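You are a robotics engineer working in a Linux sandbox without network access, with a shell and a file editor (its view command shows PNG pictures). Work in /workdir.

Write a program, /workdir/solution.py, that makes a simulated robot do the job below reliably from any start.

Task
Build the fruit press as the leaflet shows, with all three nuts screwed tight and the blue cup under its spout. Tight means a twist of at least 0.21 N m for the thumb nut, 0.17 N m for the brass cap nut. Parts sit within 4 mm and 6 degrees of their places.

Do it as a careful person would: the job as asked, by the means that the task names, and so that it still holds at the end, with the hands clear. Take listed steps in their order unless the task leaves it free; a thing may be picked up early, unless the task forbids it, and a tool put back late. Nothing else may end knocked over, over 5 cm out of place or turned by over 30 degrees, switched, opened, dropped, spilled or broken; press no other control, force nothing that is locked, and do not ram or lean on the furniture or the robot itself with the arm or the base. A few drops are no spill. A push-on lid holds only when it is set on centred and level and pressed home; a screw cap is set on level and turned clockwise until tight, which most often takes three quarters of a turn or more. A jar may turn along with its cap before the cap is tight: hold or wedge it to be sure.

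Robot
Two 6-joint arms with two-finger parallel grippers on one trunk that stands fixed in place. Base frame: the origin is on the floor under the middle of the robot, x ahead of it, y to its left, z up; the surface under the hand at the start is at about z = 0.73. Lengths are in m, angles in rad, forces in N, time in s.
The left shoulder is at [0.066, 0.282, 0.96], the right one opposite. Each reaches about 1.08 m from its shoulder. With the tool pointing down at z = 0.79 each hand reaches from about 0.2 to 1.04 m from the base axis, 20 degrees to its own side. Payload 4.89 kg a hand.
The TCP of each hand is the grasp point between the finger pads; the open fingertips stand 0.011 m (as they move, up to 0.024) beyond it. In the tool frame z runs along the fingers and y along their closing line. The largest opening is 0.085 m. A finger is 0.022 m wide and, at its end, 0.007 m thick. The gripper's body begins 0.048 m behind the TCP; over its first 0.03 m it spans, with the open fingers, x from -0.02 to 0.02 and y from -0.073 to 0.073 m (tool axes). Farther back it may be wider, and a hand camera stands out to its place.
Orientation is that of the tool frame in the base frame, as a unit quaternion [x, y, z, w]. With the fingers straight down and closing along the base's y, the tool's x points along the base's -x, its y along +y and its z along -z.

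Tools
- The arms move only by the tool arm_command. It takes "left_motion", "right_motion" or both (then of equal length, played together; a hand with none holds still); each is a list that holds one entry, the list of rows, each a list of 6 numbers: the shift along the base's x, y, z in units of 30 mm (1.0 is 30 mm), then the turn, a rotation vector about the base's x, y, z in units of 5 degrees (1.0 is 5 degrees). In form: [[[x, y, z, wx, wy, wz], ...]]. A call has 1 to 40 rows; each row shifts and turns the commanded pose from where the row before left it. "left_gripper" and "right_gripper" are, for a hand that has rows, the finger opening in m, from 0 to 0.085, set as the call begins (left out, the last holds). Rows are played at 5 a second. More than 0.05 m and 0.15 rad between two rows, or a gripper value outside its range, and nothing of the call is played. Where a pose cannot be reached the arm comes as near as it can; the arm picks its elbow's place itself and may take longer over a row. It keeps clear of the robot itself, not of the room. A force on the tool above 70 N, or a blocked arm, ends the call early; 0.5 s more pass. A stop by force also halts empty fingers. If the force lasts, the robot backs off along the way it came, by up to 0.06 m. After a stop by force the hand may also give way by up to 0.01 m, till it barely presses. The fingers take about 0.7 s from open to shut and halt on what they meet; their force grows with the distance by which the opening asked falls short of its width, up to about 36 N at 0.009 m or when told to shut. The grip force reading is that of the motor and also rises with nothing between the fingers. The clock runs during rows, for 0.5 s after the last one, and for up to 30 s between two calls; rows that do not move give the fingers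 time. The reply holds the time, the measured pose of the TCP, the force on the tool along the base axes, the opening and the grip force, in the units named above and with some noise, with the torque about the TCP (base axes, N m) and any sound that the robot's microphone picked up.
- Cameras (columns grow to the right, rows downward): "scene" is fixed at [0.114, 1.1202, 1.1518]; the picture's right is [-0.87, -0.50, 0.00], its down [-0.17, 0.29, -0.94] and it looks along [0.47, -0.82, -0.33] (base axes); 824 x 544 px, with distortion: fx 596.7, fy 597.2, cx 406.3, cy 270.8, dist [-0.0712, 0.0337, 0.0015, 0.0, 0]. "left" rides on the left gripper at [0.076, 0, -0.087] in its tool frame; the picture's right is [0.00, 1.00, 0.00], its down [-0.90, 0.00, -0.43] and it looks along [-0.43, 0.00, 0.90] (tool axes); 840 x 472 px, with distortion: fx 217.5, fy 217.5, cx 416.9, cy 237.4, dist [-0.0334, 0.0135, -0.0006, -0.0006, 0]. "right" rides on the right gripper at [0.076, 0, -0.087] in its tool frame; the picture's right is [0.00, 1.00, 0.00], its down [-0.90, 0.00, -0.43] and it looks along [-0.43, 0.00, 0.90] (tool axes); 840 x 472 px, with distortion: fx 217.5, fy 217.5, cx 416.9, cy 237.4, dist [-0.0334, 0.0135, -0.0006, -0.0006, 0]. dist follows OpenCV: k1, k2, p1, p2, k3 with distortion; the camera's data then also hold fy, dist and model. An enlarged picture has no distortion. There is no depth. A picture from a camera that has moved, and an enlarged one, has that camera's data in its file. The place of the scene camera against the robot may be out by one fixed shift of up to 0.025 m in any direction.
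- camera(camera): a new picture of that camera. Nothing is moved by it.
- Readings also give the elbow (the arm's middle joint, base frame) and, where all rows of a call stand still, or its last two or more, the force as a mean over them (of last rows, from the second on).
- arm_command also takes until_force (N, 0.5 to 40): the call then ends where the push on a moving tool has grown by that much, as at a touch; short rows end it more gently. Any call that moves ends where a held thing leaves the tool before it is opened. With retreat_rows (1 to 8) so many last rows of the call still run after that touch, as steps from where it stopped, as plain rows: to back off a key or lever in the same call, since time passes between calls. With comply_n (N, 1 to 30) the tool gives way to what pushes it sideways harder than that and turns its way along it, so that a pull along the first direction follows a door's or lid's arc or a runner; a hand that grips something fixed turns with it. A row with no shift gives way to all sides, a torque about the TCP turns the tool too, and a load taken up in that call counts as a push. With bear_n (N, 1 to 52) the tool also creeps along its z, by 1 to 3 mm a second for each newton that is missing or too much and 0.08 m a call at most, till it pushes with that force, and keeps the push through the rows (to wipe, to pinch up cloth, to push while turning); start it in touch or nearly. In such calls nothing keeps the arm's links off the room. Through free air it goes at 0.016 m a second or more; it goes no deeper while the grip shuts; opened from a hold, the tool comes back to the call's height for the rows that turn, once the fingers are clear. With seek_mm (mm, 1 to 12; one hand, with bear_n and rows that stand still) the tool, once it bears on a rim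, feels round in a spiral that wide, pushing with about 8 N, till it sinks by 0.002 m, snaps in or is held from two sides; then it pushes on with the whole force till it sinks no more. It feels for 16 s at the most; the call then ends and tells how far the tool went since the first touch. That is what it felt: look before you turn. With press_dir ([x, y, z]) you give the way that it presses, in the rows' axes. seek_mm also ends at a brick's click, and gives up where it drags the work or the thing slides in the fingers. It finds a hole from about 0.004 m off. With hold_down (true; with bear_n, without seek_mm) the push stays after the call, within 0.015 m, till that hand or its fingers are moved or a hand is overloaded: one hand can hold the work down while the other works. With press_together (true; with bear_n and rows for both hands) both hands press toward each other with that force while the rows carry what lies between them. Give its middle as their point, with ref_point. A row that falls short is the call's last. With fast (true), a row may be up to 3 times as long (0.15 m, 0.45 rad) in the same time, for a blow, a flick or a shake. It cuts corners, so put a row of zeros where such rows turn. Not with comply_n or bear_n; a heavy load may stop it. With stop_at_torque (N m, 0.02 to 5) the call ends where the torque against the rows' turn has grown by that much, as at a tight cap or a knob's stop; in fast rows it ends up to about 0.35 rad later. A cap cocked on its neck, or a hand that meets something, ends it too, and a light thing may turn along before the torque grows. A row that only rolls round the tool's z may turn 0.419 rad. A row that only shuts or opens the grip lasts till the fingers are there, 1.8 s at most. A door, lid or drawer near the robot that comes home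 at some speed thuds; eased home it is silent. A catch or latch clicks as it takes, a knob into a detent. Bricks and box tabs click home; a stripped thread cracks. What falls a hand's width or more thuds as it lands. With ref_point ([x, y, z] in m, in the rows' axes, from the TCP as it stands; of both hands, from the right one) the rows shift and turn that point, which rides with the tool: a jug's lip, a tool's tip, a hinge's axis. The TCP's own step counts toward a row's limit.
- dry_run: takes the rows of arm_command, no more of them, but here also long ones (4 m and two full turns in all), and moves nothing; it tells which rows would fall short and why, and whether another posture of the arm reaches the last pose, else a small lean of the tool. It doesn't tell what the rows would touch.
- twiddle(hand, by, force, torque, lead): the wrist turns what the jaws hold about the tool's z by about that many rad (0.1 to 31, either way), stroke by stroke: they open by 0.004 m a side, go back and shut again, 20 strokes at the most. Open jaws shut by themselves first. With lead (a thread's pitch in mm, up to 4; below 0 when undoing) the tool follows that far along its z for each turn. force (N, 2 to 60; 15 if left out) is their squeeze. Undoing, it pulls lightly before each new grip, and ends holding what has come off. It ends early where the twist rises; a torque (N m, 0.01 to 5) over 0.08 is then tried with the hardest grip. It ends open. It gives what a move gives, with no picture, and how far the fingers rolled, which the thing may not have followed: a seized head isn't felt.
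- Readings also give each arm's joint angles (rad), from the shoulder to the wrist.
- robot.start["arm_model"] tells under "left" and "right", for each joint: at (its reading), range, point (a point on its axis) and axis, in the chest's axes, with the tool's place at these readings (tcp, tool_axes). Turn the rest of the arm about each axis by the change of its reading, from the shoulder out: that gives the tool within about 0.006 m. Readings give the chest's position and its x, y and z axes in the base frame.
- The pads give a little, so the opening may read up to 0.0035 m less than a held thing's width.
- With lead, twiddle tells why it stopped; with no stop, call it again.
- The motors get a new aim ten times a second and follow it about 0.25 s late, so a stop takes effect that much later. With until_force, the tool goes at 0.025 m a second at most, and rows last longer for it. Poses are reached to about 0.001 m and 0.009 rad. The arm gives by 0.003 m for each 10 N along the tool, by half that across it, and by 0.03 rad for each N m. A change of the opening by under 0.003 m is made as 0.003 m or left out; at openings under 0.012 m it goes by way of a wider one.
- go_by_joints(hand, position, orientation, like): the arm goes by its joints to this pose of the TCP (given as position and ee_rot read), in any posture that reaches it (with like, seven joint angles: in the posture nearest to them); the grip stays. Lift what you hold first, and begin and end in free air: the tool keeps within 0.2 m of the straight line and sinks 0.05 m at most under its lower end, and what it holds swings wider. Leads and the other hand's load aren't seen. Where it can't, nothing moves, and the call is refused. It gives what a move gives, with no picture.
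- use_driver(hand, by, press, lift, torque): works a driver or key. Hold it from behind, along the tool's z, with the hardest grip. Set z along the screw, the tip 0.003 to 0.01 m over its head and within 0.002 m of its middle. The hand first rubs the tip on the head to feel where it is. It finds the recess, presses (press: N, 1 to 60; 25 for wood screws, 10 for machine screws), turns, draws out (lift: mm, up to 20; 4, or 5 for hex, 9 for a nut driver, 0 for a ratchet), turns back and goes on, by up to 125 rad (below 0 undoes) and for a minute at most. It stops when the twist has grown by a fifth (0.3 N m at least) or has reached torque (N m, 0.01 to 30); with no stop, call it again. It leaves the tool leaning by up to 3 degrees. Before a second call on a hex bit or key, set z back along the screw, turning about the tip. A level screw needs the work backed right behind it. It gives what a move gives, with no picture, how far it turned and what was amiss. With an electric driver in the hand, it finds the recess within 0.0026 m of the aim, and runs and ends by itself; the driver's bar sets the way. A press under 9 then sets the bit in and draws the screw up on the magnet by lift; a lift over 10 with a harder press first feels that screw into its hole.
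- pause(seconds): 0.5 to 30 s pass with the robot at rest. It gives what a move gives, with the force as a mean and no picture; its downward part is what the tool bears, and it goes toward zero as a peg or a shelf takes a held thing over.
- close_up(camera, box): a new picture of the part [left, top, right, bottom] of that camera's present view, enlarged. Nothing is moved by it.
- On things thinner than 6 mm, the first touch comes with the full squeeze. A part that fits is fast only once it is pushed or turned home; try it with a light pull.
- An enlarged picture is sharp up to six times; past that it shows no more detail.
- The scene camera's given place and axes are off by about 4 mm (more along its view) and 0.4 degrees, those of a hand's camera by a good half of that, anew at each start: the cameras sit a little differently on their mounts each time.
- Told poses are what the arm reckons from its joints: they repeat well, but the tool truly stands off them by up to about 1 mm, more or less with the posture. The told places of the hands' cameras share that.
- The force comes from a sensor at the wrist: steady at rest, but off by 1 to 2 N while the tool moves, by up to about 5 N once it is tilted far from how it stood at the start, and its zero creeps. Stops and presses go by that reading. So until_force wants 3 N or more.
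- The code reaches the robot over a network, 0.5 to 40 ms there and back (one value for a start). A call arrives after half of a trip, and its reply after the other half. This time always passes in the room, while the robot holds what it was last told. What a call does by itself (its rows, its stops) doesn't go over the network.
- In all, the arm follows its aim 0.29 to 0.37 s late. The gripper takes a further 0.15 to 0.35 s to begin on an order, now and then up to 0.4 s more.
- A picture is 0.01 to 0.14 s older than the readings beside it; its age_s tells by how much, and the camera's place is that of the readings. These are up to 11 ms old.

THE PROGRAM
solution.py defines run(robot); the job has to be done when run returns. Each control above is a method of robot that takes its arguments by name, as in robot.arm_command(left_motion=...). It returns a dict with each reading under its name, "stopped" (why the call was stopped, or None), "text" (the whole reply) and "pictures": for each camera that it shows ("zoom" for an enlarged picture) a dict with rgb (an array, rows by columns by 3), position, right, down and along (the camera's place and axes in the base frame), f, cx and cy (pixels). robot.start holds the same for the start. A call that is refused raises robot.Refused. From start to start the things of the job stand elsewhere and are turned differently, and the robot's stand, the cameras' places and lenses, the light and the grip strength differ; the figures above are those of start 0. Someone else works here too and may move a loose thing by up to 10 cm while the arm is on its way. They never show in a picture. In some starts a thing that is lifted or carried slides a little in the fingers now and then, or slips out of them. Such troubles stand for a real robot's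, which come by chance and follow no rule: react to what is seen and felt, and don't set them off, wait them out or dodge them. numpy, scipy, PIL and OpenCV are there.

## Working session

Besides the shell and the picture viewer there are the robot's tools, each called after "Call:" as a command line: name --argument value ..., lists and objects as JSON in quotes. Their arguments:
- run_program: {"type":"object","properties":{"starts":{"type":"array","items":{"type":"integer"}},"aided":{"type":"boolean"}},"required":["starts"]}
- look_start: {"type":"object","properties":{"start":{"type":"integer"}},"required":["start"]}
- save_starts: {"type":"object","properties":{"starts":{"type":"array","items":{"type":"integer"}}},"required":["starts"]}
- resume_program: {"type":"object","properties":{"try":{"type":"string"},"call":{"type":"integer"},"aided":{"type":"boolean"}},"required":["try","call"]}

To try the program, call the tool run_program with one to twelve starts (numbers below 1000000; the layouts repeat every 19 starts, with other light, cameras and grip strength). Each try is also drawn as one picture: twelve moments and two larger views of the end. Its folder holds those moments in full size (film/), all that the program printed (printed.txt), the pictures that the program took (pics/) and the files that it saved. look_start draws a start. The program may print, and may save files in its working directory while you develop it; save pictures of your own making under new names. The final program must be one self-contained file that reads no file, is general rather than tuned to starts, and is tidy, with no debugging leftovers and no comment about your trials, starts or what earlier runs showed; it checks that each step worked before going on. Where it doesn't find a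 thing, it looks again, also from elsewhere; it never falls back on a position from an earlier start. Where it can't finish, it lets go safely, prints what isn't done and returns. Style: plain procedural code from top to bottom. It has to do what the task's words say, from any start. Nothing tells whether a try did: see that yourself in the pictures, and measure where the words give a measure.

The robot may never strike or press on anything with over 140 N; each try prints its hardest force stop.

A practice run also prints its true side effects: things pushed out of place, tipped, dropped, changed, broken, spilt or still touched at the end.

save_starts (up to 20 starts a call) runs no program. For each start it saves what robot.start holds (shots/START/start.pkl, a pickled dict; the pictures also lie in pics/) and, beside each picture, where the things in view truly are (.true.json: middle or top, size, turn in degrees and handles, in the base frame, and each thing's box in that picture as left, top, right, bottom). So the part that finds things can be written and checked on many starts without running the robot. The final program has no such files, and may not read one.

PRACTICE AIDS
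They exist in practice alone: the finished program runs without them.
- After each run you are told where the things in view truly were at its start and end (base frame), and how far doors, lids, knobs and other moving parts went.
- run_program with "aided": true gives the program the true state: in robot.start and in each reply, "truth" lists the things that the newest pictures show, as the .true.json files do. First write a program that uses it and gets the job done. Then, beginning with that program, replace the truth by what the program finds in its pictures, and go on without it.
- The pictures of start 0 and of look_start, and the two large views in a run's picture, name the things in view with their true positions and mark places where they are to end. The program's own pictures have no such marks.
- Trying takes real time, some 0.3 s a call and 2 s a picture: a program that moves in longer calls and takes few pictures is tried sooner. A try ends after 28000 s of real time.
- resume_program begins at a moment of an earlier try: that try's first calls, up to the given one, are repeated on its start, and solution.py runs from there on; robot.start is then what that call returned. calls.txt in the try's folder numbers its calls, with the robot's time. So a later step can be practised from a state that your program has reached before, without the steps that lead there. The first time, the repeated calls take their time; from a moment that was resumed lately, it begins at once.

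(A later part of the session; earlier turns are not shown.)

```bash
cd /workdir; cat src/45_motion* src/50_find*
```

```text
# ---------------------------------------------------------------- moving and looking

STILL = [0.0] * 6


def call(control, **arguments):
    reply = getattr(STATE["robot"], control)(**arguments)
    READINGS.update(reply)
    return reply


def tool(hand):
    T = frame(READINGS[hand + "_position"])
    T[:3, :3] = Rotation.from_quat(READINGS[hand + "_ee_rot"]).as_matrix()
    return T


def opening(hand):
    return float(np.clip(READINGS[hand + "_width"], 0, OPEN))


def squeezed(name):
    """The opening that is asked for to hold this part; the thin cup gets less than the full squeeze."""
    return 0.052 if name == "cup" else 0.0


def pointing_down(hand, position, roll=0.0):
    return frame(position, heading(hand, np.array(position)) + roll) @ DOWN


def rows_between(start, goal, pace):
    shift, turn = (goal - start)[:3, 3], turn_between(start, goal)
    count = int(max(norm(shift) / pace, norm(turn) / 0.145)) + 1
    return [[float(v) for v in np.r_[shift / 0.03, turn / np.radians(5)] / count]] * count


def play(hand, rows, width=None, **options):
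    """Plays the rows, keeps track of the commanded pose, and returns the reason if they were stopped."""
    if width is not None:
        options[hand + "_gripper"] = float(width)
    for k in range(0, len(rows), 40):
        stopped = call("arm_command", **{hand + "_motion": [rows[k:k + 40]]}, **options)["stopped"]
        steps = np.array(rows[k:k + 40]) * np.repeat([0.03, np.radians(5)], 3)
        if stopped:
            way = steps[:, :3].sum(0)
            steps *= (tool(hand) - AIM[hand])[:3, 3] @ way / max(way @ way, 1e-9)
        for step in steps:
            AIM[hand] = frame(AIM[hand][:3, 3]) @ twist(step) @ frame(-AIM[hand][:3, 3]) @ AIM[hand]
        free = norm(READINGS[hand + "_wrist_force"]) < 6
        if norm((tool(hand) - AIM[hand])[:3, 3]) > 0.002 or norm(turn_between(tool(hand), AIM[hand])) > 0.02:
            AIM[hand] = tool(hand) if stopped or free else AIM[hand]
        elif free and not stopped and steps.any():
            AIM[hand][:3, 3] += (tool(hand) - AIM[hand])[:3, 3] / 2
        if hand in HELD and ("left the tool" in (stopped or "") or opening(hand) < squeezed(HELD[hand][0]) + 0.0008):
            name, hold = HELD.pop(hand)
            LOST[name] = (tool(hand) @ hold)[:2, 3]
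            raise Setback(f"the {kind_of(name)} is not in the fingers any more")
        if "blocked" in (stopped or ""):
            STATE["wary"] = min(STATE["wary"] + 0.01, 0.02)
        if stopped:
            return stopped
    return None


def glide(hand, goal, pace=0.02, width=None, **options):
    """Goes straight to the goal, by at most pace a row."""
    return play(hand, rows_between(AIM[hand], goal, pace) + [STILL] * (1 + ("until_force" in options)), width, **options)


def rise(hand, height, pace=0.02):
    return glide(hand, shifted(AIM[hand], dz=height), pace)


def set_fingers(hand, width):
    play(hand, [STILL] * 2, width)


def travel(hand, goal, width=None):
    """Goes over everything to the goal, where the fingers have this opening."""
    if width is not None and width < opening(hand) - 0.002:
        set_fingers(hand, width)
    start = AIM[hand]
    poses = route(hand, start, goal, opening(hand), HELD.get(hand))
    if poses is None:
        via = pointing_down(hand, BASE[hand] + (0.42, -0.15 * SIDE[hand], 0.2))
        legs = [route(hand, a, b, opening(hand), HELD.get(hand)) for a, b in ((start, via), (via, goal))]
        if not all(legs):
            raise Setback(f"the {hand} arm has no way there")
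        poses = legs[0] + legs[1]
    rows = rows_between(start, poses[0], 0.035) + [STILL] * int(poses[0][2, 3] > start[2, 3] + 0.02)
    for a, b in zip(poses, poses[1:]):
        rows += rows_between(a, b, 0.048)
    rows += [STILL] * int(poses[-1][2, 3] > goal[2, 3] + 0.02) + rows_between(poses[-1], goal, 0.035) + [STILL] * 2
    stopped = play(hand, rows)
    if not stopped and norm((tool(hand) - goal)[:3, 3]) > 0.002:
        stopped = glide(hand, goal)
    if stopped or norm((tool(hand) - goal)[:3, 3]) > 0.006:
        raise Setback(f"the {hand} arm was held up on its way")
    if width is not None and width > opening(hand) + 0.002:
        set_fingers(hand, width)


def park(hand):
    home = pointing_down(hand, BASE[hand] + (0.34, 0.24 * SIDE[hand], 0.18))
    if apart(tool(hand), home) > 0.02:
        travel(hand, home)


def take_turn(hand):
    """Gets the other arm out of this one's way."""
    park(HANDS[hand == "left"])


def as_view(hand, picture):
    told = frame(picture["position"])
    told[:3, :3] = Rotation.from_matrix(np.c_[picture["right"], picture["down"], picture["along"]]).as_matrix()
    fingers = [(hand_shape(round(opening(hand) * 1000)), tool(hand))]
    return dict(picture, told=told, hand=hand, blurred={}, fields={}, fingers=fingers)


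def look(hand, points):
    """A picture by the hand's camera, enlarged round these points."""
    size = np.array(LENS[hand]["rgb"].shape[1::-1], float)
    uv = pixels(LENS[hand], tool(hand) @ CAMERA[hand] @ MOUNT[hand], points)
    low, high = np.clip(uv.min(0) - 10, 0, size), np.clip(uv.max(0) + 10, 0, size)
    half = size * np.clip(((high - low) / size).max(), 1 / 6, 1) / 2
    middle = np.clip((low + high) / 2, half, size - half)
    box = [int(round(v)) for v in np.r_[middle - half, middle + half]]
    return as_view(hand, call("close_up", camera=hand, box=box)["pictures"]["zoom"])


def look_at(hand, name, T):
    return look(hand, corners_of(name, T))


def around(point, radius, height=0.0):
    return point + rod(radius, 0, height, sides=12)


def look_over(hand, spot, radius, height=0.33, roll=None, aside=(0, 0), foot=0.0):
    """A picture of what stands on the level foot within radius of the spot, from as nearly above it as the arm gets."""
    take_turn(hand)
    heights = height_map(0.015)
    toward_base = (BASE[hand][:2] - spot) / norm(BASE[hand][:2] - spot)
    for back in np.arange(0, 0.25, 0.04):
        for lift in (0, 0.05, 0.1, 0.15):
            eye = np.r_[spot + aside + back * toward_base, STATE["table"] + foot + height + lift]
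            T = frame(eye, 0 if roll is None else heading(hand, eye) + roll) @ frame((0.045, 0, 0)) @ DOWN
            if headroom(hand, T, OPEN, heights, HELD.get(hand)) > 0.015:
                travel(hand, T, None if hand in HELD else OPEN)
                return look(hand, around(np.r_[spot, STATE["table"] + foot], radius, 0.06))
    raise Setback("a place is out of the arm's sight")


def feel_down(hand, depth, force=4.0):
    """Lowers the hand gently by up to depth and tells whether it touched."""
    return bool(glide(hand, shifted(AIM[hand], dz=-depth), 0.002, until_force=force))


def begin(robot):
    for record in (STATE, READINGS, WORLD, HELD, HOME, LOST, BUILT):
        record.clear()
    STATE.update(robot=robot, table=0.73, wary=0.0)
    READINGS.update(robot.start)
    for hand in HANDS:
        AIM[hand] = tool(hand)
        BASE[hand] = np.add(robot.start["chest position"], robot.start["arm_model"][hand]["point"][0])
        LENS[hand] = as_view(hand, robot.start["pictures"][hand])
        CAMERA[hand] = inv(tool(hand)) @ LENS[hand]["told"]
        MOUNT[hand] = np.eye(4)
        colours = LENS[hand]["rgb"].reshape(-1, 3)
        white = np.median(colours[colours[:, 2] >= np.percentile(colours[:, 2], 92)], 0)
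        BALANCE[hand] = (white.mean() / white).astype(np.float32)


# ---------------------------------------------------------------- finding the parts

ROUGH = (0.006, 0.006, 0, 0, 0, 0.1)
UPRIGHT = (0.004, 0.004, 0.003, 0, 0, 0.08)
FREE = (0.004, 0.004, 0.003, 0.05, 0.05, 0.08)
SURE, FOUND, LIKELY = 0.45, 0.35, 0.2
ASIDES = ((0, 0), (-0.03, 0.09), (-0.03, -0.09))
STATIONS = [(x, y) for x in (0, 0.18, -0.14) for y in (0.3, 0, -0.3, 0.5, -0.5)]


def hand_near(spot):
    return min(HANDS, key=lambda hand: norm(spot - BASE[hand][:2]))


def vacant(name, T):
    """Whether a part at this pose would stand clear of all the known ones; a fallen one may lie under the press."""
    corners = corners_of(name, T)
    points = (corners + corners.mean(0)) / 2
    low = name in LOST and corners[:, 2].max() < STATE["table"] + 0.05
    heights = height_map(0, name, "leaflet", *[other for other in ("stand", *BUILT) if low and other != "cup"])
    return (heights[cells(points)] > points[:, 2] + 0.003).mean() < 0.3


def sighting(view, name, spot, radius):
    """How convincing the best match for the part in this view is, and its pose."""
    model, others = model_of(name), scenery(name)
    best = (0.0, None)
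    foot = STATE["table"] + (0 if name == "stand" else TRAY_TOP)
    for T, value in search(view, model, spot, radius, foot, 3 if model["symmetry"] == 1 else 6):
        if value * 0.85 > best[0] and vacant(name, T):
            T = likeliest([view], model, T, nearby(model), others)
            if model["symmetry"] == 1:
                T = likeliest([view], model, T, turns(180), others)
            T, quality = fit([view], model, T, ROUGH, (0.005, 0.003, 0.0015, 0.001), others)
            shown = len(visible_edges(view, model, T, others)) / (len(visible_edges(view, model, T, ())) + 1e-6)
            if value * quality * shown > best[0] and vacant(name, T):
                best = (value * quality * shown, T)
    return best


def find(name, spots, seen=()):
    """Looks for a part in the views already taken, then from above one spot after the other."""
    WORLD.pop(name, None)
    best = (0.0, None)
    for k, (view, spot) in enumerate(list(seen) + [(None, spot) for spot in spots]):
        if best[0] > SURE or (best[0] > LIKELY and k >= max(len(seen), 2)):
            break
        try:
            view = view or look_over(hand_near(spot), spot, 0.19, roll=0.6 * (-1) ** k)
        except Setback:
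            continue
        best = max(best, sighting(view, name, spot, 0.24), key=lambda match: match[0])
    if best[0] < LIKELY:
        raise Setback(f"the {kind_of(name)} is nowhere to be seen")
    WORLD[name] = best[1]


def credit(views, name, T):
    """How far a pose can be believed: the part has room and support, is mostly in sight and has its own colour."""
    model = model_of(name)
    inside = apply(T, model["points"] - 0.0012 * (model["n1"] + model["n2"]))
    support = height_map(0.004, name, "leaflet")[cells(inside)].max()
    if not (STATE["table"] - 0.003 < corners_of(name, T)[:, 2].min() < support + 0.016 and vacant(name, T)):
        return 0.0
    colours, whole = [0.0], 0
    for view in views:
        uv = pixels(view, camera_of(view), inside[visible_edges(view, model, T, scenery(name))]).round().astype(int)
        column, row = np.clip(uv, 0, np.subtract(view["rgb"].shape[1::-1], 1)).T
        colours += list(coloured(view["rgb"] * BALANCE[view["hand"]], model["colour"])[row, column])
        whole += outer_edges(model, apply(inv(T), camera_of(view)[:3, 3])).sum()
    return min(1, np.mean(colours) / 0.6) * min(1, len(colours) / whole / 0.7)


def poses_about(name, T):
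    """The part's resting poses, turned every way, with its middle where the pose T has it."""
    middle = model_of(name)["points"].mean(0)
    poses = [turn @ rest for rest in rests_of(name) for turn in turns(18 if abs(rest[2, 2]) < 0.99 else 1)]
    return [frame(apply(T, middle) - apply(pose, middle)) @ pose for pose in poses]


def leaders(views, name, fits):
    """(value, pose) of the best three fits that differ, best first."""
    best = []
    for value, T in sorted(((quality * credit(views, name, T), T) for T, quality in fits), key=lambda m: -m[0]):
        if len(best) < 3 and all(norm((T - other)[:3, 2:] * (1, 60)) > 0.5 for _, other in best):
            best.append((value, T))
    return best


def identify(views, name, places, guesses=()):
    """The leading poses of a part that lies any way up at one of these places (middle, radius, foot)."""
    model, others = model_of(name), scenery(name)
    matches = [match for rest in rests_of(name) for middle, radius, foot in places
               for match in search(views[0], model, middle, radius, STATE["table"] + foot, 10, rest)]
    guesses = list(guesses) + [T for T, _ in sorted(matches, key=lambda match: -match[1])]
    fits = [tumble(views, model, T, others) for T in guesses[:14]]
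    fits += [polish(views, model, T, others, [0]) for T in guesses]
    fits += [polish(views, model, pose, others, [0]) for _, T in leaders(views, name, fits)[:2]
             for pose in poses_about(name, T)]
    fits = [polish(views, model, T, others, (0.7, 0.4)) for _, T in leaders(views, name, fits)]
    return leaders(views, name, fits)


def recover(name, near):
    """Finds a part that has fallen or been moved, from high over one spot after the other and then from close by."""
    corners, stand = model_of(name)["corners"], WORLD.get("stand", np.eye(4))[:2, 3]
    size = norm(corners - corners.mean(0), axis=1).max()
    spots = [near + 0.22 * np.array([0.87 * i, j + i % 2 / 2]) for i in range(-2, 3) for j in range(-3, 4)]
    best = (0.0, None)
    for k, spot in enumerate(sorted(spots, key=lambda spot: norm(spot - near))[:19]):
        if best[0] > (SURE if k < 4 else FOUND):
            break
        if norm(spot - near) > 0.01 and not 0.25 < spot[0] < 0.95:
            continue
        try:
            views = [look_over(hand_near(spot), spot, 0.17, 0.3, aside=aside) for aside in ASIDES]
            feet = [PLATE_TOP / 1000] + [WORLD[other][2, 3] + model_of(other)["level"] - STATE["table"]
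                                         for other in ("floor", "hoop") if other in BUILT]
            places = [(spot, 0.15, TRAY_TOP)] + [(stand, 0.12, foot) for foot in feet if norm(spot - stand) < 0.2]
            rough = [T for value, T in identify(views, name, places) if value > LIKELY]
            keep("wide" + name, views, [(model_of(name), T) for T in rough[:1]], scenery(name))
            if not rough:
                continue
            middle = apply(rough[0], corners.mean(0))[:2]
            foot = max(0, apply(rough[0], corners)[:, 2].min() - STATE["table"])
            views = [look_over(hand_near(middle), middle, size + 0.01, 0.1 + size, aside=aside, foot=foot)
                     for aside in ASIDES]
        except Setback:
            continue
        matches = identify(views, name, [(middle, 0.02, foot)], rough)
        keep("close" + name, views, [(model_of(name), matches[0][1])], scenery(name))
        note("  identified", name, *["%.2f t%.0f" % (q, np.degrees(tilt_of(T))) for q, T in matches[:6]], (middle, foot, rough, views))
        best = max(best, matches[0], key=lambda match: match[0])
    if best[0] < FOUND:
        raise Setback(f"the {kind_of(name)} is nowhere to be seen")
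    WORLD[name] = best[1]


def stations():
    return [WORLD["stand"][:2, 3] + offset for offset in STATIONS]


def calibrate(hand, name, spots):
    """Views a level thing from above the spots with the wrist rolled, and fits the camera's mount to it."""
    take_turn(hand)
    model = model_of(name)
    for _ in range(3):
        groups = []
        for spot, roll in spots:
            point = apply(WORLD[name], np.divide(spot, 1000))
            travel(hand, pointing_down(hand, point + (0, 0, 0.06), roll), 0.06)
            groups.append([look(hand, around(point - (0, 0, 0.05), 0.014, 0.05)), look_at(hand, name, WORLD[name])])
        MOUNT[hand] = np.eye(4)
        start = frame(np.r_[WORLD[name][:2, 3], STATE["table"] + TRAY_TOP * (name != "stand")], yaw_of(WORLD[name]))
        views = sum(groups, [])
        (T,), _ = fit_all(views, [(model, start)], (0.01, 0.01, 0, 0, 0, 0.05), FAR, mount=hand)
        if min(score(group, model, T) for group in groups) > 0.4:
            WORLD[name] = T
            return views
        MOUNT[hand] = np.eye(4)
        find(name, [WORLD[name][:2, 3]])
    raise Setback(f"the {hand} camera could not be calibrated")


def find_stand():
    """Finds the stand, feels its height, calibrates the left camera on it and tells which side has the gap."""
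    middle = np.array([0.55, 0.15])
    value, T = max((sighting(LENS[hand], "stand", middle, 0.4) for hand in HANDS), key=lambda match: match[0])
    if value > SURE:
        WORLD["stand"] = T
    else:
        find("stand", [middle + offset for offset in STATIONS])
    take_turn("left")
    across = wrap(yaw_of(WORLD["stand"]) + np.pi / 2, np.pi)
    travel("left", frame(apply(WORLD["stand"], (0, 0, PLATE_TOP / 1000 + 0.045)), across) @ DOWN, 0)
    if not feel_down("left", 0.05):
        raise Setback("the stand's plate was not felt")
    STATE["table"] = tool("left")[2, 3] - fingertip(0) - PLATE_TOP / 1000
    STATE["squeeze"] = 1.22 * READINGS["left_gripper_force"]
    rise("left", 0.02)
    views = calibrate("left", "stand", [((x, 0, STUD_TOP), roll) for x, roll in (
        (POST_X, -2.3), (POST_X, -0.7), (POST_X, 0.9), (-POST_X, 2.3), (-POST_X, 0))])
    WORLD["stand"] = max((WORLD["stand"] @ frame(yaw=a) for a in (0, np.pi)), key=lambda T: score(views, RING_BACK, T))


def survey():
    """Finds every part, and calibrates the right camera on the staves."""
    for hand in HANDS:
        if tool(hand)[2, 3] < STATE["table"] + 0.25:
            rise(hand, STATE["table"] + 0.3 - tool(hand)[2, 3])
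    WORLD.clear()
    find_stand()
    left, middle, right = stations()[:3]
    seen = [(look_over("left", spot, 0.19), spot) for spot in (middle, left)][::-1]
    seen.append((look_over("right", right, 0.19), right))
    for name in ("cup", "floor", "hoop", "pan", "plunger"):
        find(name, stations(), seen)
    behind = max(corners_of(name, WORLD[name])[:, 0].max() for name in WORLD if name != "stand")
    WORLD["leaflet"] = frame((behind + 0.04, left[1], STATE["table"]))
    for name in ("rack", "crossbar"):
        find(name, stations(), seen[::-1])
    calibrate("right", "rack", [((0, 35, 88), -2.2), ((0, 35, 88), 0), ((0, -35, 88), 2.2), ((56, -35, 88), 0.8)])
    rack = WORLD.pop("rack")
    for k, (x, y) in enumerate(RACK):
        WORLD[f"stave {k}"] = WORLD[f"holder {k}"] = rack @ frame((x / 1000, y / 1000, 0))
    for name in ("crossbar", "handwheel", "cap nut", "thumb nut 0", "thumb nut 1"):
        find(name, stations(), seen[::-1])
    HOME.update((name, T) for name, T in WORLD.items() if name != "leaflet")
```

```bash
cd /workdir; cat src/55_handle*
```

```text
# ---------------------------------------------------------------- taking parts and setting them down

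# kind: the grip's offset along the part's y, the fingertips' height, the opening, the width (mm), the turn (degrees)
GRIPS = {
    "stand": (82, 71.5, 26, 8.3, 0),
    "cup": (0, 36, 76, 57, 0),
    "pan": (75.4, 5.5, 16, 5.7, 0),
    "floor": (-57.6, 15.2, 11, 5.7, 0),
    "stave": (0, 66, 22, 9, 0),
    "hoop": (52.7, 10, 26, 17.3, 0),
    "plunger": (0, 68, 48, 32, 0),
    "crossbar": (0, 74, 26, 10.6, 45),
    "thumb nut": (0, 6, 44, 29.8, 0),
    "handwheel": (0, 3.5, 46, 34.7, 45),
    "cap nut": (0, 4, 39, 24.8, 0),
}
# kind: the height (mm) on its axis at which a fallen part is taken, and the opening and width for closing along its x
ACROSS = {"cup": (44, 76, 57), "stave": (76, 34, 24), "plunger": (62, 48, 32), "crossbar": (43, 34, 14.4),
          "thumb nut": (13.5, 44, 29.8), "cap nut": (8.5, 39, 24.8)}
LET_GO_ABOVE = {"pan": 0.005, "hoop": 0.005}  # a finger meets the stand's ring or a stave before the part is down
STOPS_ABOVE = {"pan": 0.005, "stave": 0.004, "hoop": 0.011, "thumb nut": 0.007, "handwheel": 0.001, "cap nut": 0.005}
THREADS = {"thumb nut": (1.25, 0.30), "cap nut": (1.0, 0.25)}  # pitch (mm) and tightening torque (N m)


def widths_of(name, grip=np.eye(4)):
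    """The opening for reaching round the part, and its width in the grip."""
    kind = kind_of(name)
    return np.divide(ACROSS[kind][1:] if kind in ACROSS and abs(grip[0, 1]) > 0.9 else GRIPS[kind][2:4], 1000)


def grips_of(name):
    """The tool's poses for the grip, in the part's frame.

    The pan is taken between two of its lugs. A finger gets only 6 mm into a slot of the floor; leaning outward puts
    the other one lower on the wall, by as much as lets the squeeze balance the floor's weight. The crossbar is taken
    by the square on its screw. On flat faces the hand may slant, to add to its reach or to keep off a post."""
    y, tip, _, width, turn = GRIPS[kind_of(name)]
    lean = np.clip((165 / STATE["squeeze"] - 3) / 17, 0.07, 0.24) if name == "floor" else 0
    slants = {"crossbar": (0, 0.26, -0.26), "stave": (0, 0.2, -0.2)}.get(kind_of(name), (0,))
    return [at(degrees=bearing) @ at(0, y, tip - 14.5 * lean) @ twist((0, 0, 0, lean, 0, 0))
            @ at(0, 0, 11 * abs(slant), turn + flip) @ twist((0, 0, 0, 0, slant, 0))
            @ at(z=1000 * fingertip(width / 1000)) @ DOWN
            for bearing in {"pan": (-36, 36), "crossbar": (0, 90)}.get(name, (0,))
            for flip in (0, 180) for slant in slants]


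def cross_grips(name, inset):
    """Grips for a fallen part, slanted against its axis, which passes by inset (mm) inside a corner of the pads."""
    stave, grips = kind_of(name) == "stave", []
    places = [(ACROSS[kind_of(name)][0], slant) for slant in (45, 55, 35, 25, 65, 90, 115, 125, 135, 145, 155)]
    places += [(height, 90) for height in (44, 60) if stave]
    for turn, (height, slant), side, flip in product((90, 0) if stave else (90,), places, (1, -1), (0, 180)):
        tip = 1000 * fingertip(widths_of(name, at(degrees=turn))[1])
        grips.append(at(z=height, degrees=turn) @ twist((0, 0, 0, 0, np.radians(slant), 0))
                     @ at(side * (11 - inset), 0, tip - inset, flip) @ DOWN)
    return grips


def equal_turns(name):
    return turns(1 if name == "stand" else model_of(name)["symmetry"] or 24)


def equal_poses(name, T):
    return [T @ turn for turn in equal_turns(name)]


def hover_height(name):
    """How far above its grip the hand waits while it looks."""
    return model_of(name)["corners"][:, 2].max() - GRIPS[kind_of(name)][1] / 1000 + 0.022


def raised(T):
    return bool(T[2, 3] > STATE["table"] + 0.05)


def fallen(name):
    return kind_of(name) in ACROSS and tilt_of(WORLD[name]) > 0.5


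def in_press(name, T):
    """Whether the pose is at or just over one of the part's places in the press."""
    places = [WORLD[support] @ place for kind, support, place, _, _ in leaflet_steps()
              if kind == kind_of(name) and support in WORLD]
    return raised(T) and any(tilt_of(T) < 0.3 and apart(T, P) < 0.012 and T[2, 3] < P[2, 3] + 0.04 for P in places)


def grip_pose(name, T, grip):
    return shifted(T @ grip, dz=LET_GO_ABOVE[name]) if name in LET_GO_ABOVE and in_press(name, T) else T @ grip


def backed(goal, T, distance):
    """The tool's pose on its way in to the goal: along the axis of a part at T, or from above if that lies down."""
    return shifted(goal, *distance * (T[:3, 2] if 0.06 < tilt_of(T) < 0.7 else np.array([0, 0, 1])))


def ranked(hand, name, poses, grip, lift):
    """(cost, index) of the part's poses at which this grip has room, the easiest first."""
    wide, narrow = widths_of(name, grip)
    without = [name] + list(BUILT) * in_press(name, poses[0])
    options = []
    for k, pose in enumerate(poses):
        T, bottom = grip_pose(name, pose, grip), corners_of(name, pose)[:, 2].min()
        if T[2, 2] > -0.45 or apply(T, hand_points(round(narrow * 1000)))[:, 2].min() < bottom + 0.0007:
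            continue
        if arm_points(hand, shifted(T, dz=lift), 0.01) is None:
            continue
        tight = [headroom(hand, T, wide, height_map(margin, *without)) < 0 for margin in (0.002, 0.005, 0.012)]
        if not tight[0]:
            lean, roll = posture(hand, T)
            stretched = arm_points(hand, shifted(T, dz=lift), 0.03) is None
            cost = abs(roll - STATE["roll"]) + 12 * norm(lean) + 3 * tight[1] + 1.5 * tight[2] + 4 * stretched
            options.append((cost, k))
    return sorted(options)


def plan(hand, name, start, goals, entry, grips=None):
    """The easiest way for this hand from start to one of the goals: (cost, pose, grip, the goal's index) or None."""
    sources = equal_poses(name, start)
    ways = []
    for grip in grips or grips_of(name):
        picks = ranked(hand, name, sources, grip, hover_height(name))
        places = ranked(hand, name, goals, grip, entry + 0.025) if picks else []
        ways += [(a + b, sources[i], grip, j) for a, i in picks[:2] for b, j in places[:2]]
    for cost, source, grip, j in sorted(ways, key=lambda way: way[0]):
        if route(hand, shifted(source @ grip, dz=0.03), shifted(goals[j] @ grip, dz=entry + 0.025),
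                 widths_of(name, grip)[1], (name, inv(grip)), margins=(0.018,)):
            return cost, source, grip, j
    return None


def viewpoints(hand, name, hover):
    """A pose beside the hover, if there is room for one, and the hover itself."""
    heights, width = height_map(0.015), widths_of(name)[0]
    for T in [shifted(hover @ frame((0, y, 0)), dz=dz) for dz in (0.05, 0.1, 0.15, 0.02) for y in (0.07, -0.07)]:
        if headroom(hand, T, width, heights) > 0.015 and arm_points(hand, T, 0.012) is not None:
            if route(hand, hover, T, width, margins=(0.018,)):
                return [T, hover]
    return [hover]


def refit(views, model, T, slack, others):
    """The fit from T or, if that is clearly better, from the likeliest pose near it; and its score."""
    close = fit(views, model, T, slack, NEAR, others)
    wide = fit(views, model, likeliest(views, model, T, nearby(model), others), slack, FAR, others)
    return wide if wide[1] > close[1] + 0.04 else close


def relocate(name, T):
    """Records a part's new pose, and takes along what is built on it."""
    move = T @ inv(WORLD[name])
    WORLD[name] = T
    for other, support in BUILT.items():
        if support == name and other != "cup":
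            relocate(other, move @ WORLD[other])


def lose(name):
    """Marks a part as one that has to be looked for anew."""
    LOST[name] = apply(WORLD.pop(name), model_of(name)["corners"].mean(0))[:2]


def measure(hand, name, T, stops):
    """Views the part, thought to be at T, from these stops, and records its pose; it is lost if it is not there."""
    model, others = model_of(name), scenery(name)
    views = []
    for stop in stops:
        if norm(stop - AIM[hand]) > 0.01:
            travel(hand, stop)
        views.append(look_at(hand, name, T))
    found, quality = refit(views, model, T, FREE, others)
    note("  measured", name, _mm(T, found), quality, "z", (found[2, 3] - STATE["table"]) * 1000)
    if tilt_of(found) * model["corners"][:, 0].max() < 0.001:
        found, quality = fit(views, model, frame(found[:3, 3], yaw_of(found)), UPRIGHT, NEAR[1:], others)
        note("  levelled", _mm(T, found), quality)
    keep("m" + name, views, [(model, found)], others)
    if quality < FOUND or score(views[-1:], model, found, others) < 0.8 * FOUND:
        lose(name)
        raise Setback(f"the {kind_of(name)} is not where it should be")
    WORLD[name] = found
    return found


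def grasp(hand, name, goal):
    """Goes down round the part to the tool pose goal, and takes hold of it."""
    T = WORLD[name]
    wide, narrow = widths_of(name, inv(T) @ goal)
    glide(hand, backed(goal, T, hover_height(name) - 0.017))
    deeper, pace = (0.001, 0.0012) if name == "floor" else (0.0, 0.004)
    glide(hand, backed(goal, T, -deeper), pace, until_force=4)
    note("  at grip", _mm(goal, tool(hand)))
    if tool(hand)[2, 3] > goal[2, 3] + 0.003:
        glide(hand, backed(goal, T, hover_height(name)))
        raise Setback(f"the fingers did not get round the {kind_of(name)}")
    set_fingers(hand, squeezed(name))
    if abs(opening(hand) - narrow + 0.001) > 0.0035:
        set_fingers(hand, wide)
        glide(hand, backed(goal, T, hover_height(name)), 0.01)
        raise Setback(f"the fingers did not close well on the {kind_of(name)}")
    HELD[hand] = (name, frame((inv(tool(hand)) @ goal)[:3, 3] * (1, 0, 1)) @ inv(goal) @ WORLD.pop(name))


def pick(hand, name, source, grip):
    """Looks at the part once more and takes hold of it."""
    take_turn(hand)
    stops = viewpoints(hand, name, backed(source @ grip, source, hover_height(name)))
    travel(hand, stops[0], widths_of(name, grip)[0])
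    T = measure(hand, name, source, stops)
    if not ranked(hand, name, [T], grip, 0.02):
        raise Setback(f"the {kind_of(name)} needs another grip")
    if not raised(T) and tilt_of(T) < 0.1:
        HOME[name] = T
    grasp(hand, name, grip_pose(name, T, grip))


def measure_hold(hand):
    """Finds anew how the part sits in the fingers, where it may have slid or sagged."""
    name, hold = HELD[hand]
    model, before, others = model_of(name), tool(hand) @ hold, scenery()
    views = [look(hand, np.vstack([apply(shifted(before, dz=dz), model["corners"]) for dz in (0, -0.008)]))]
    pinch = inv(hold) @ frame((0, 0, 0.015))
    sag = 0.06 * (GRIPS[kind_of(name)][0] != 0)
    slack = (0.001, 0.001, 0.003, sag, 0.05, 0.04 * (kind_of(name) != "stave"))
    slides = [pinch @ twist((0, 0, dz, rx, ry, 0)) @ inv(pinch) for dz in np.arange(-2, 13) * 0.001
              for rx in np.unique(np.arange(-7, 8) * sag / 2) for ry in np.arange(-4, 5) * 0.035]
    fits = [fit(views, model, before, np.minimum(slack, [0.0005] * 3 + [0.005] * 3), NEAR[1:], others, pinch),
            fit(views, model, before, slack, NEAR, others, pinch),
            fit(views, model, likeliest(views, model, before, slides, others, 0.0007), slack, NEAR, others, pinch)]
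    T = fits[np.argmax([quality - doubt for (_, quality), doubt in zip(fits, (0, 0.04, 0.08))])][0]
    note("  hold", _mm(before, T), *[q for _, q in fits])
    HELD[hand] = (name, inv(tool(hand)) @ T)
    keep("hold" + name, views, [(model, tool(hand) @ HELD[hand][1])], others)


def carry(hand, T):
    """Brings the held part to this pose and sees how it sits in the fingers there."""
    travel(hand, T @ inv(HELD[hand][1]))
    measure_hold(hand)


def lower(hand, T, entry):
    """Lowers the held part to the pose T till it bears; tells how far above T it has stopped."""
    name, hold = HELD[hand]
    goal = T @ inv(hold)
    mouth = WORLD["hoop"] if name == "plunger" and raised(T) else T
    for height in (entry + 0.012, entry + 0.004):
        if tool(hand)[2, 3] > goal[2, 3] + height:
            glide(hand, shifted(goal, *(mouth - T)[:2, 3], height))
    glide(hand, shifted(goal, dz=-0.006), 0.003, until_force=10 if raised(T) and name != "hoop" else 4)
    note("  down", _mm(goal, tool(hand)))
    return tool(hand)[2, 3] - goal[2, 3]


def let_go(hand):
    name, hold = HELD.pop(hand)
    WORLD[name] = tool(hand) @ hold
    set_fingers(hand, widths_of(name, inv(hold))[0])
    rise(hand, hover_height(name), 0.01)


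def sight_support(hand, support, place):
    """Finds anew where the support is, while the held part hangs over its place on it."""
    name, hold = HELD[hand]
    corners = model_of(name)["corners"]
    foot = apply(WORLD[support] @ place, corners[corners[:, 2] < 0.025])
    views = [look_at(hand, support, WORLD[support]),
             look(hand, np.vstack([foot + offset for offset in rod(0.02, -0.01, 0.01, sides=4)]))]
    model, others = model_of(support), scenery(support) + [(model_of(name), tool(hand) @ hold)]
    T, quality = refit(views, model, WORLD[support], (0.002, 0.002, 0, 0, 0, 0.01), others)
    note("  support", support, _mm(WORLD[support], T), quality)
    keep("set" + name, views, [(model, T), others[-1]], others[:-1])
    if quality < 0.8 * FOUND:
        raise Setback(f"the {support} is not where it should be")
    relocate(support, T)


def set_on(hand, support, place, entry):
    """Lowers the held part to its place, which is given in the support's frame."""
    name = HELD[hand][0]
    for x, y in ((0, 0), (0, 0), (1, 0), (-1, 0), (0, 1), (0, -1)):
        carry(hand, shifted(WORLD[support] @ place, dz=entry + 0.025))
        if name != "cup":
            sight_support(hand, support, place)
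        if lower(hand, WORLD[support] @ place @ at(x, y), entry) < STOPS_ABOVE.get(kind_of(name), 0) + 0.0025:
            return
    raise Setback(f"the {kind_of(name)} does not go down to its place")


def misfit(name, T, goal):
    """How far the part is off, as a share of what the task allows; a raised edge counts as well."""
    corners = model_of(name)["corners"]
    middle = (0, 0, corners[:, 2].max() / 2)
    lifted = (apply(T, corners) - apply(frame(goal[:3, 3], yaw_of(T)), corners))[:, 2].max()
    angle = norm(turn_between(T, goal)) if model_of(name)["symmetry"] else tilt_of(T)
    return max(norm(apply(T, middle) - apply(goal, middle)) / 0.004, angle / np.radians(6), lifted / 0.005)


def regrip(hand, name):
    """Takes a part that is nearly in place again, by its highest side; returns the turn by which it then counts."""
    T = WORLD[name]
    ways = [(cost - 1000 * (T @ turn @ grip)[2, 3], turn, grip) for grip in grips_of(name)
            for cost, k in ranked(hand, name, equal_poses(name, T), grip, 0.03)
            for turn in [equal_turns(name)[k]]]
    if not ways:
        raise Setback(f"the {kind_of(name)} cannot be taken again")
    _, turn, grip = min(ways, key=lambda way: way[0])
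    target = grip_pose(name, T @ turn, grip)
    WORLD[name] = T @ turn
    travel(hand, shifted(target, dz=hover_height(name)), widths_of(name)[0])
    grasp(hand, name, target)
    return turn


def nudge(hand, name, goal):
    """Sets a part right that is nearly in place. A hoop that has caught on a stave is drawn out over it."""
    T = WORLD[name]
    turn = regrip(hand, name)
    goal = frame(goal[:3, 3], yaw_of(goal if model_of(name)["symmetry"] else T)) @ turn
    hold = HELD[hand][1]
    rise(hand, 0.002)
    if name == "hoop" and tilt_of(T) > 0.015:
        glide(hand, shifted(AIM[hand], *(goal @ at(y=2) - tool(hand) @ hold)[:2, 3]), 0.002)
        lower(hand, goal @ at(y=2), 0.01)
    glide(hand, shifted(goal @ inv(hold), dz=0.002), 0.003, until_force=10)
    lower(hand, goal, 0.01)
    let_go(hand)
    WORLD[name] = WORLD[name] @ inv(turn)


def settle(hand, name, goal):
    """Looks how the part has come to rest, and corrects it until it sits well within what is allowed."""
    for allowed in (0.55, 0.6, 0.7, 0.8, 0.9):
        error = misfit(name, measure(hand, name, goal, viewpoints(hand, name, AIM[hand])[::-1]), goal)
        note("  misfit", name, error)
        if error < allowed:
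            WORLD[name] = frame(np.r_[WORLD[name][:2, 3], goal[2, 3]], yaw_of(WORLD[name]))
            return
        if error > 3 or allowed == 0.9:
            break
        nudge(hand, name, goal)
    raise Setback(f"the {kind_of(name)} has not come to rest in its place")


def twiddle(hand, pitch, torque):
    """Turns a nut on, or off with a pitch below 0, until something stops it; returns what did."""
    for _ in range(5):
        stopped = call("twiddle", hand=hand, by=31 * np.sign(pitch), force=25, torque=torque, lead=pitch)["stopped"]
        AIM[hand] = tool(hand)
        if stopped:
            break
    return stopped or ""


def screw(hand, goal):
    """Turns the held nut down until it is tight on its seat; one that binds on the way is taken off again."""
    name, hold = HELD.pop(hand)
    pitch, torque = THREADS[kind_of(name)]
    for _ in range(3):
        tight = "torque asked" in twiddle(hand, pitch, torque)
        HELD[hand] = (name, hold)
        let_go(hand)
        T = measure(hand, name, WORLD[name], viewpoints(hand, name, AIM[hand])[::-1])
        note("  nut", tight, _mm(goal, T))
        seated = apart(T, goal) < 0.003 and T[2, 3] < goal[2, 3] + 0.002
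        if tight and seated:
            return
        if apart(T, goal) > 0.003:
            break
        regrip(hand, name)
        name, hold = HELD.pop(hand)
        if tight:
            twiddle(hand, -pitch, 2 * torque)
            HELD[hand] = (name, hold)
            break
    raise Setback(f"the {kind_of(name)} has not come down tight on its seat")
```

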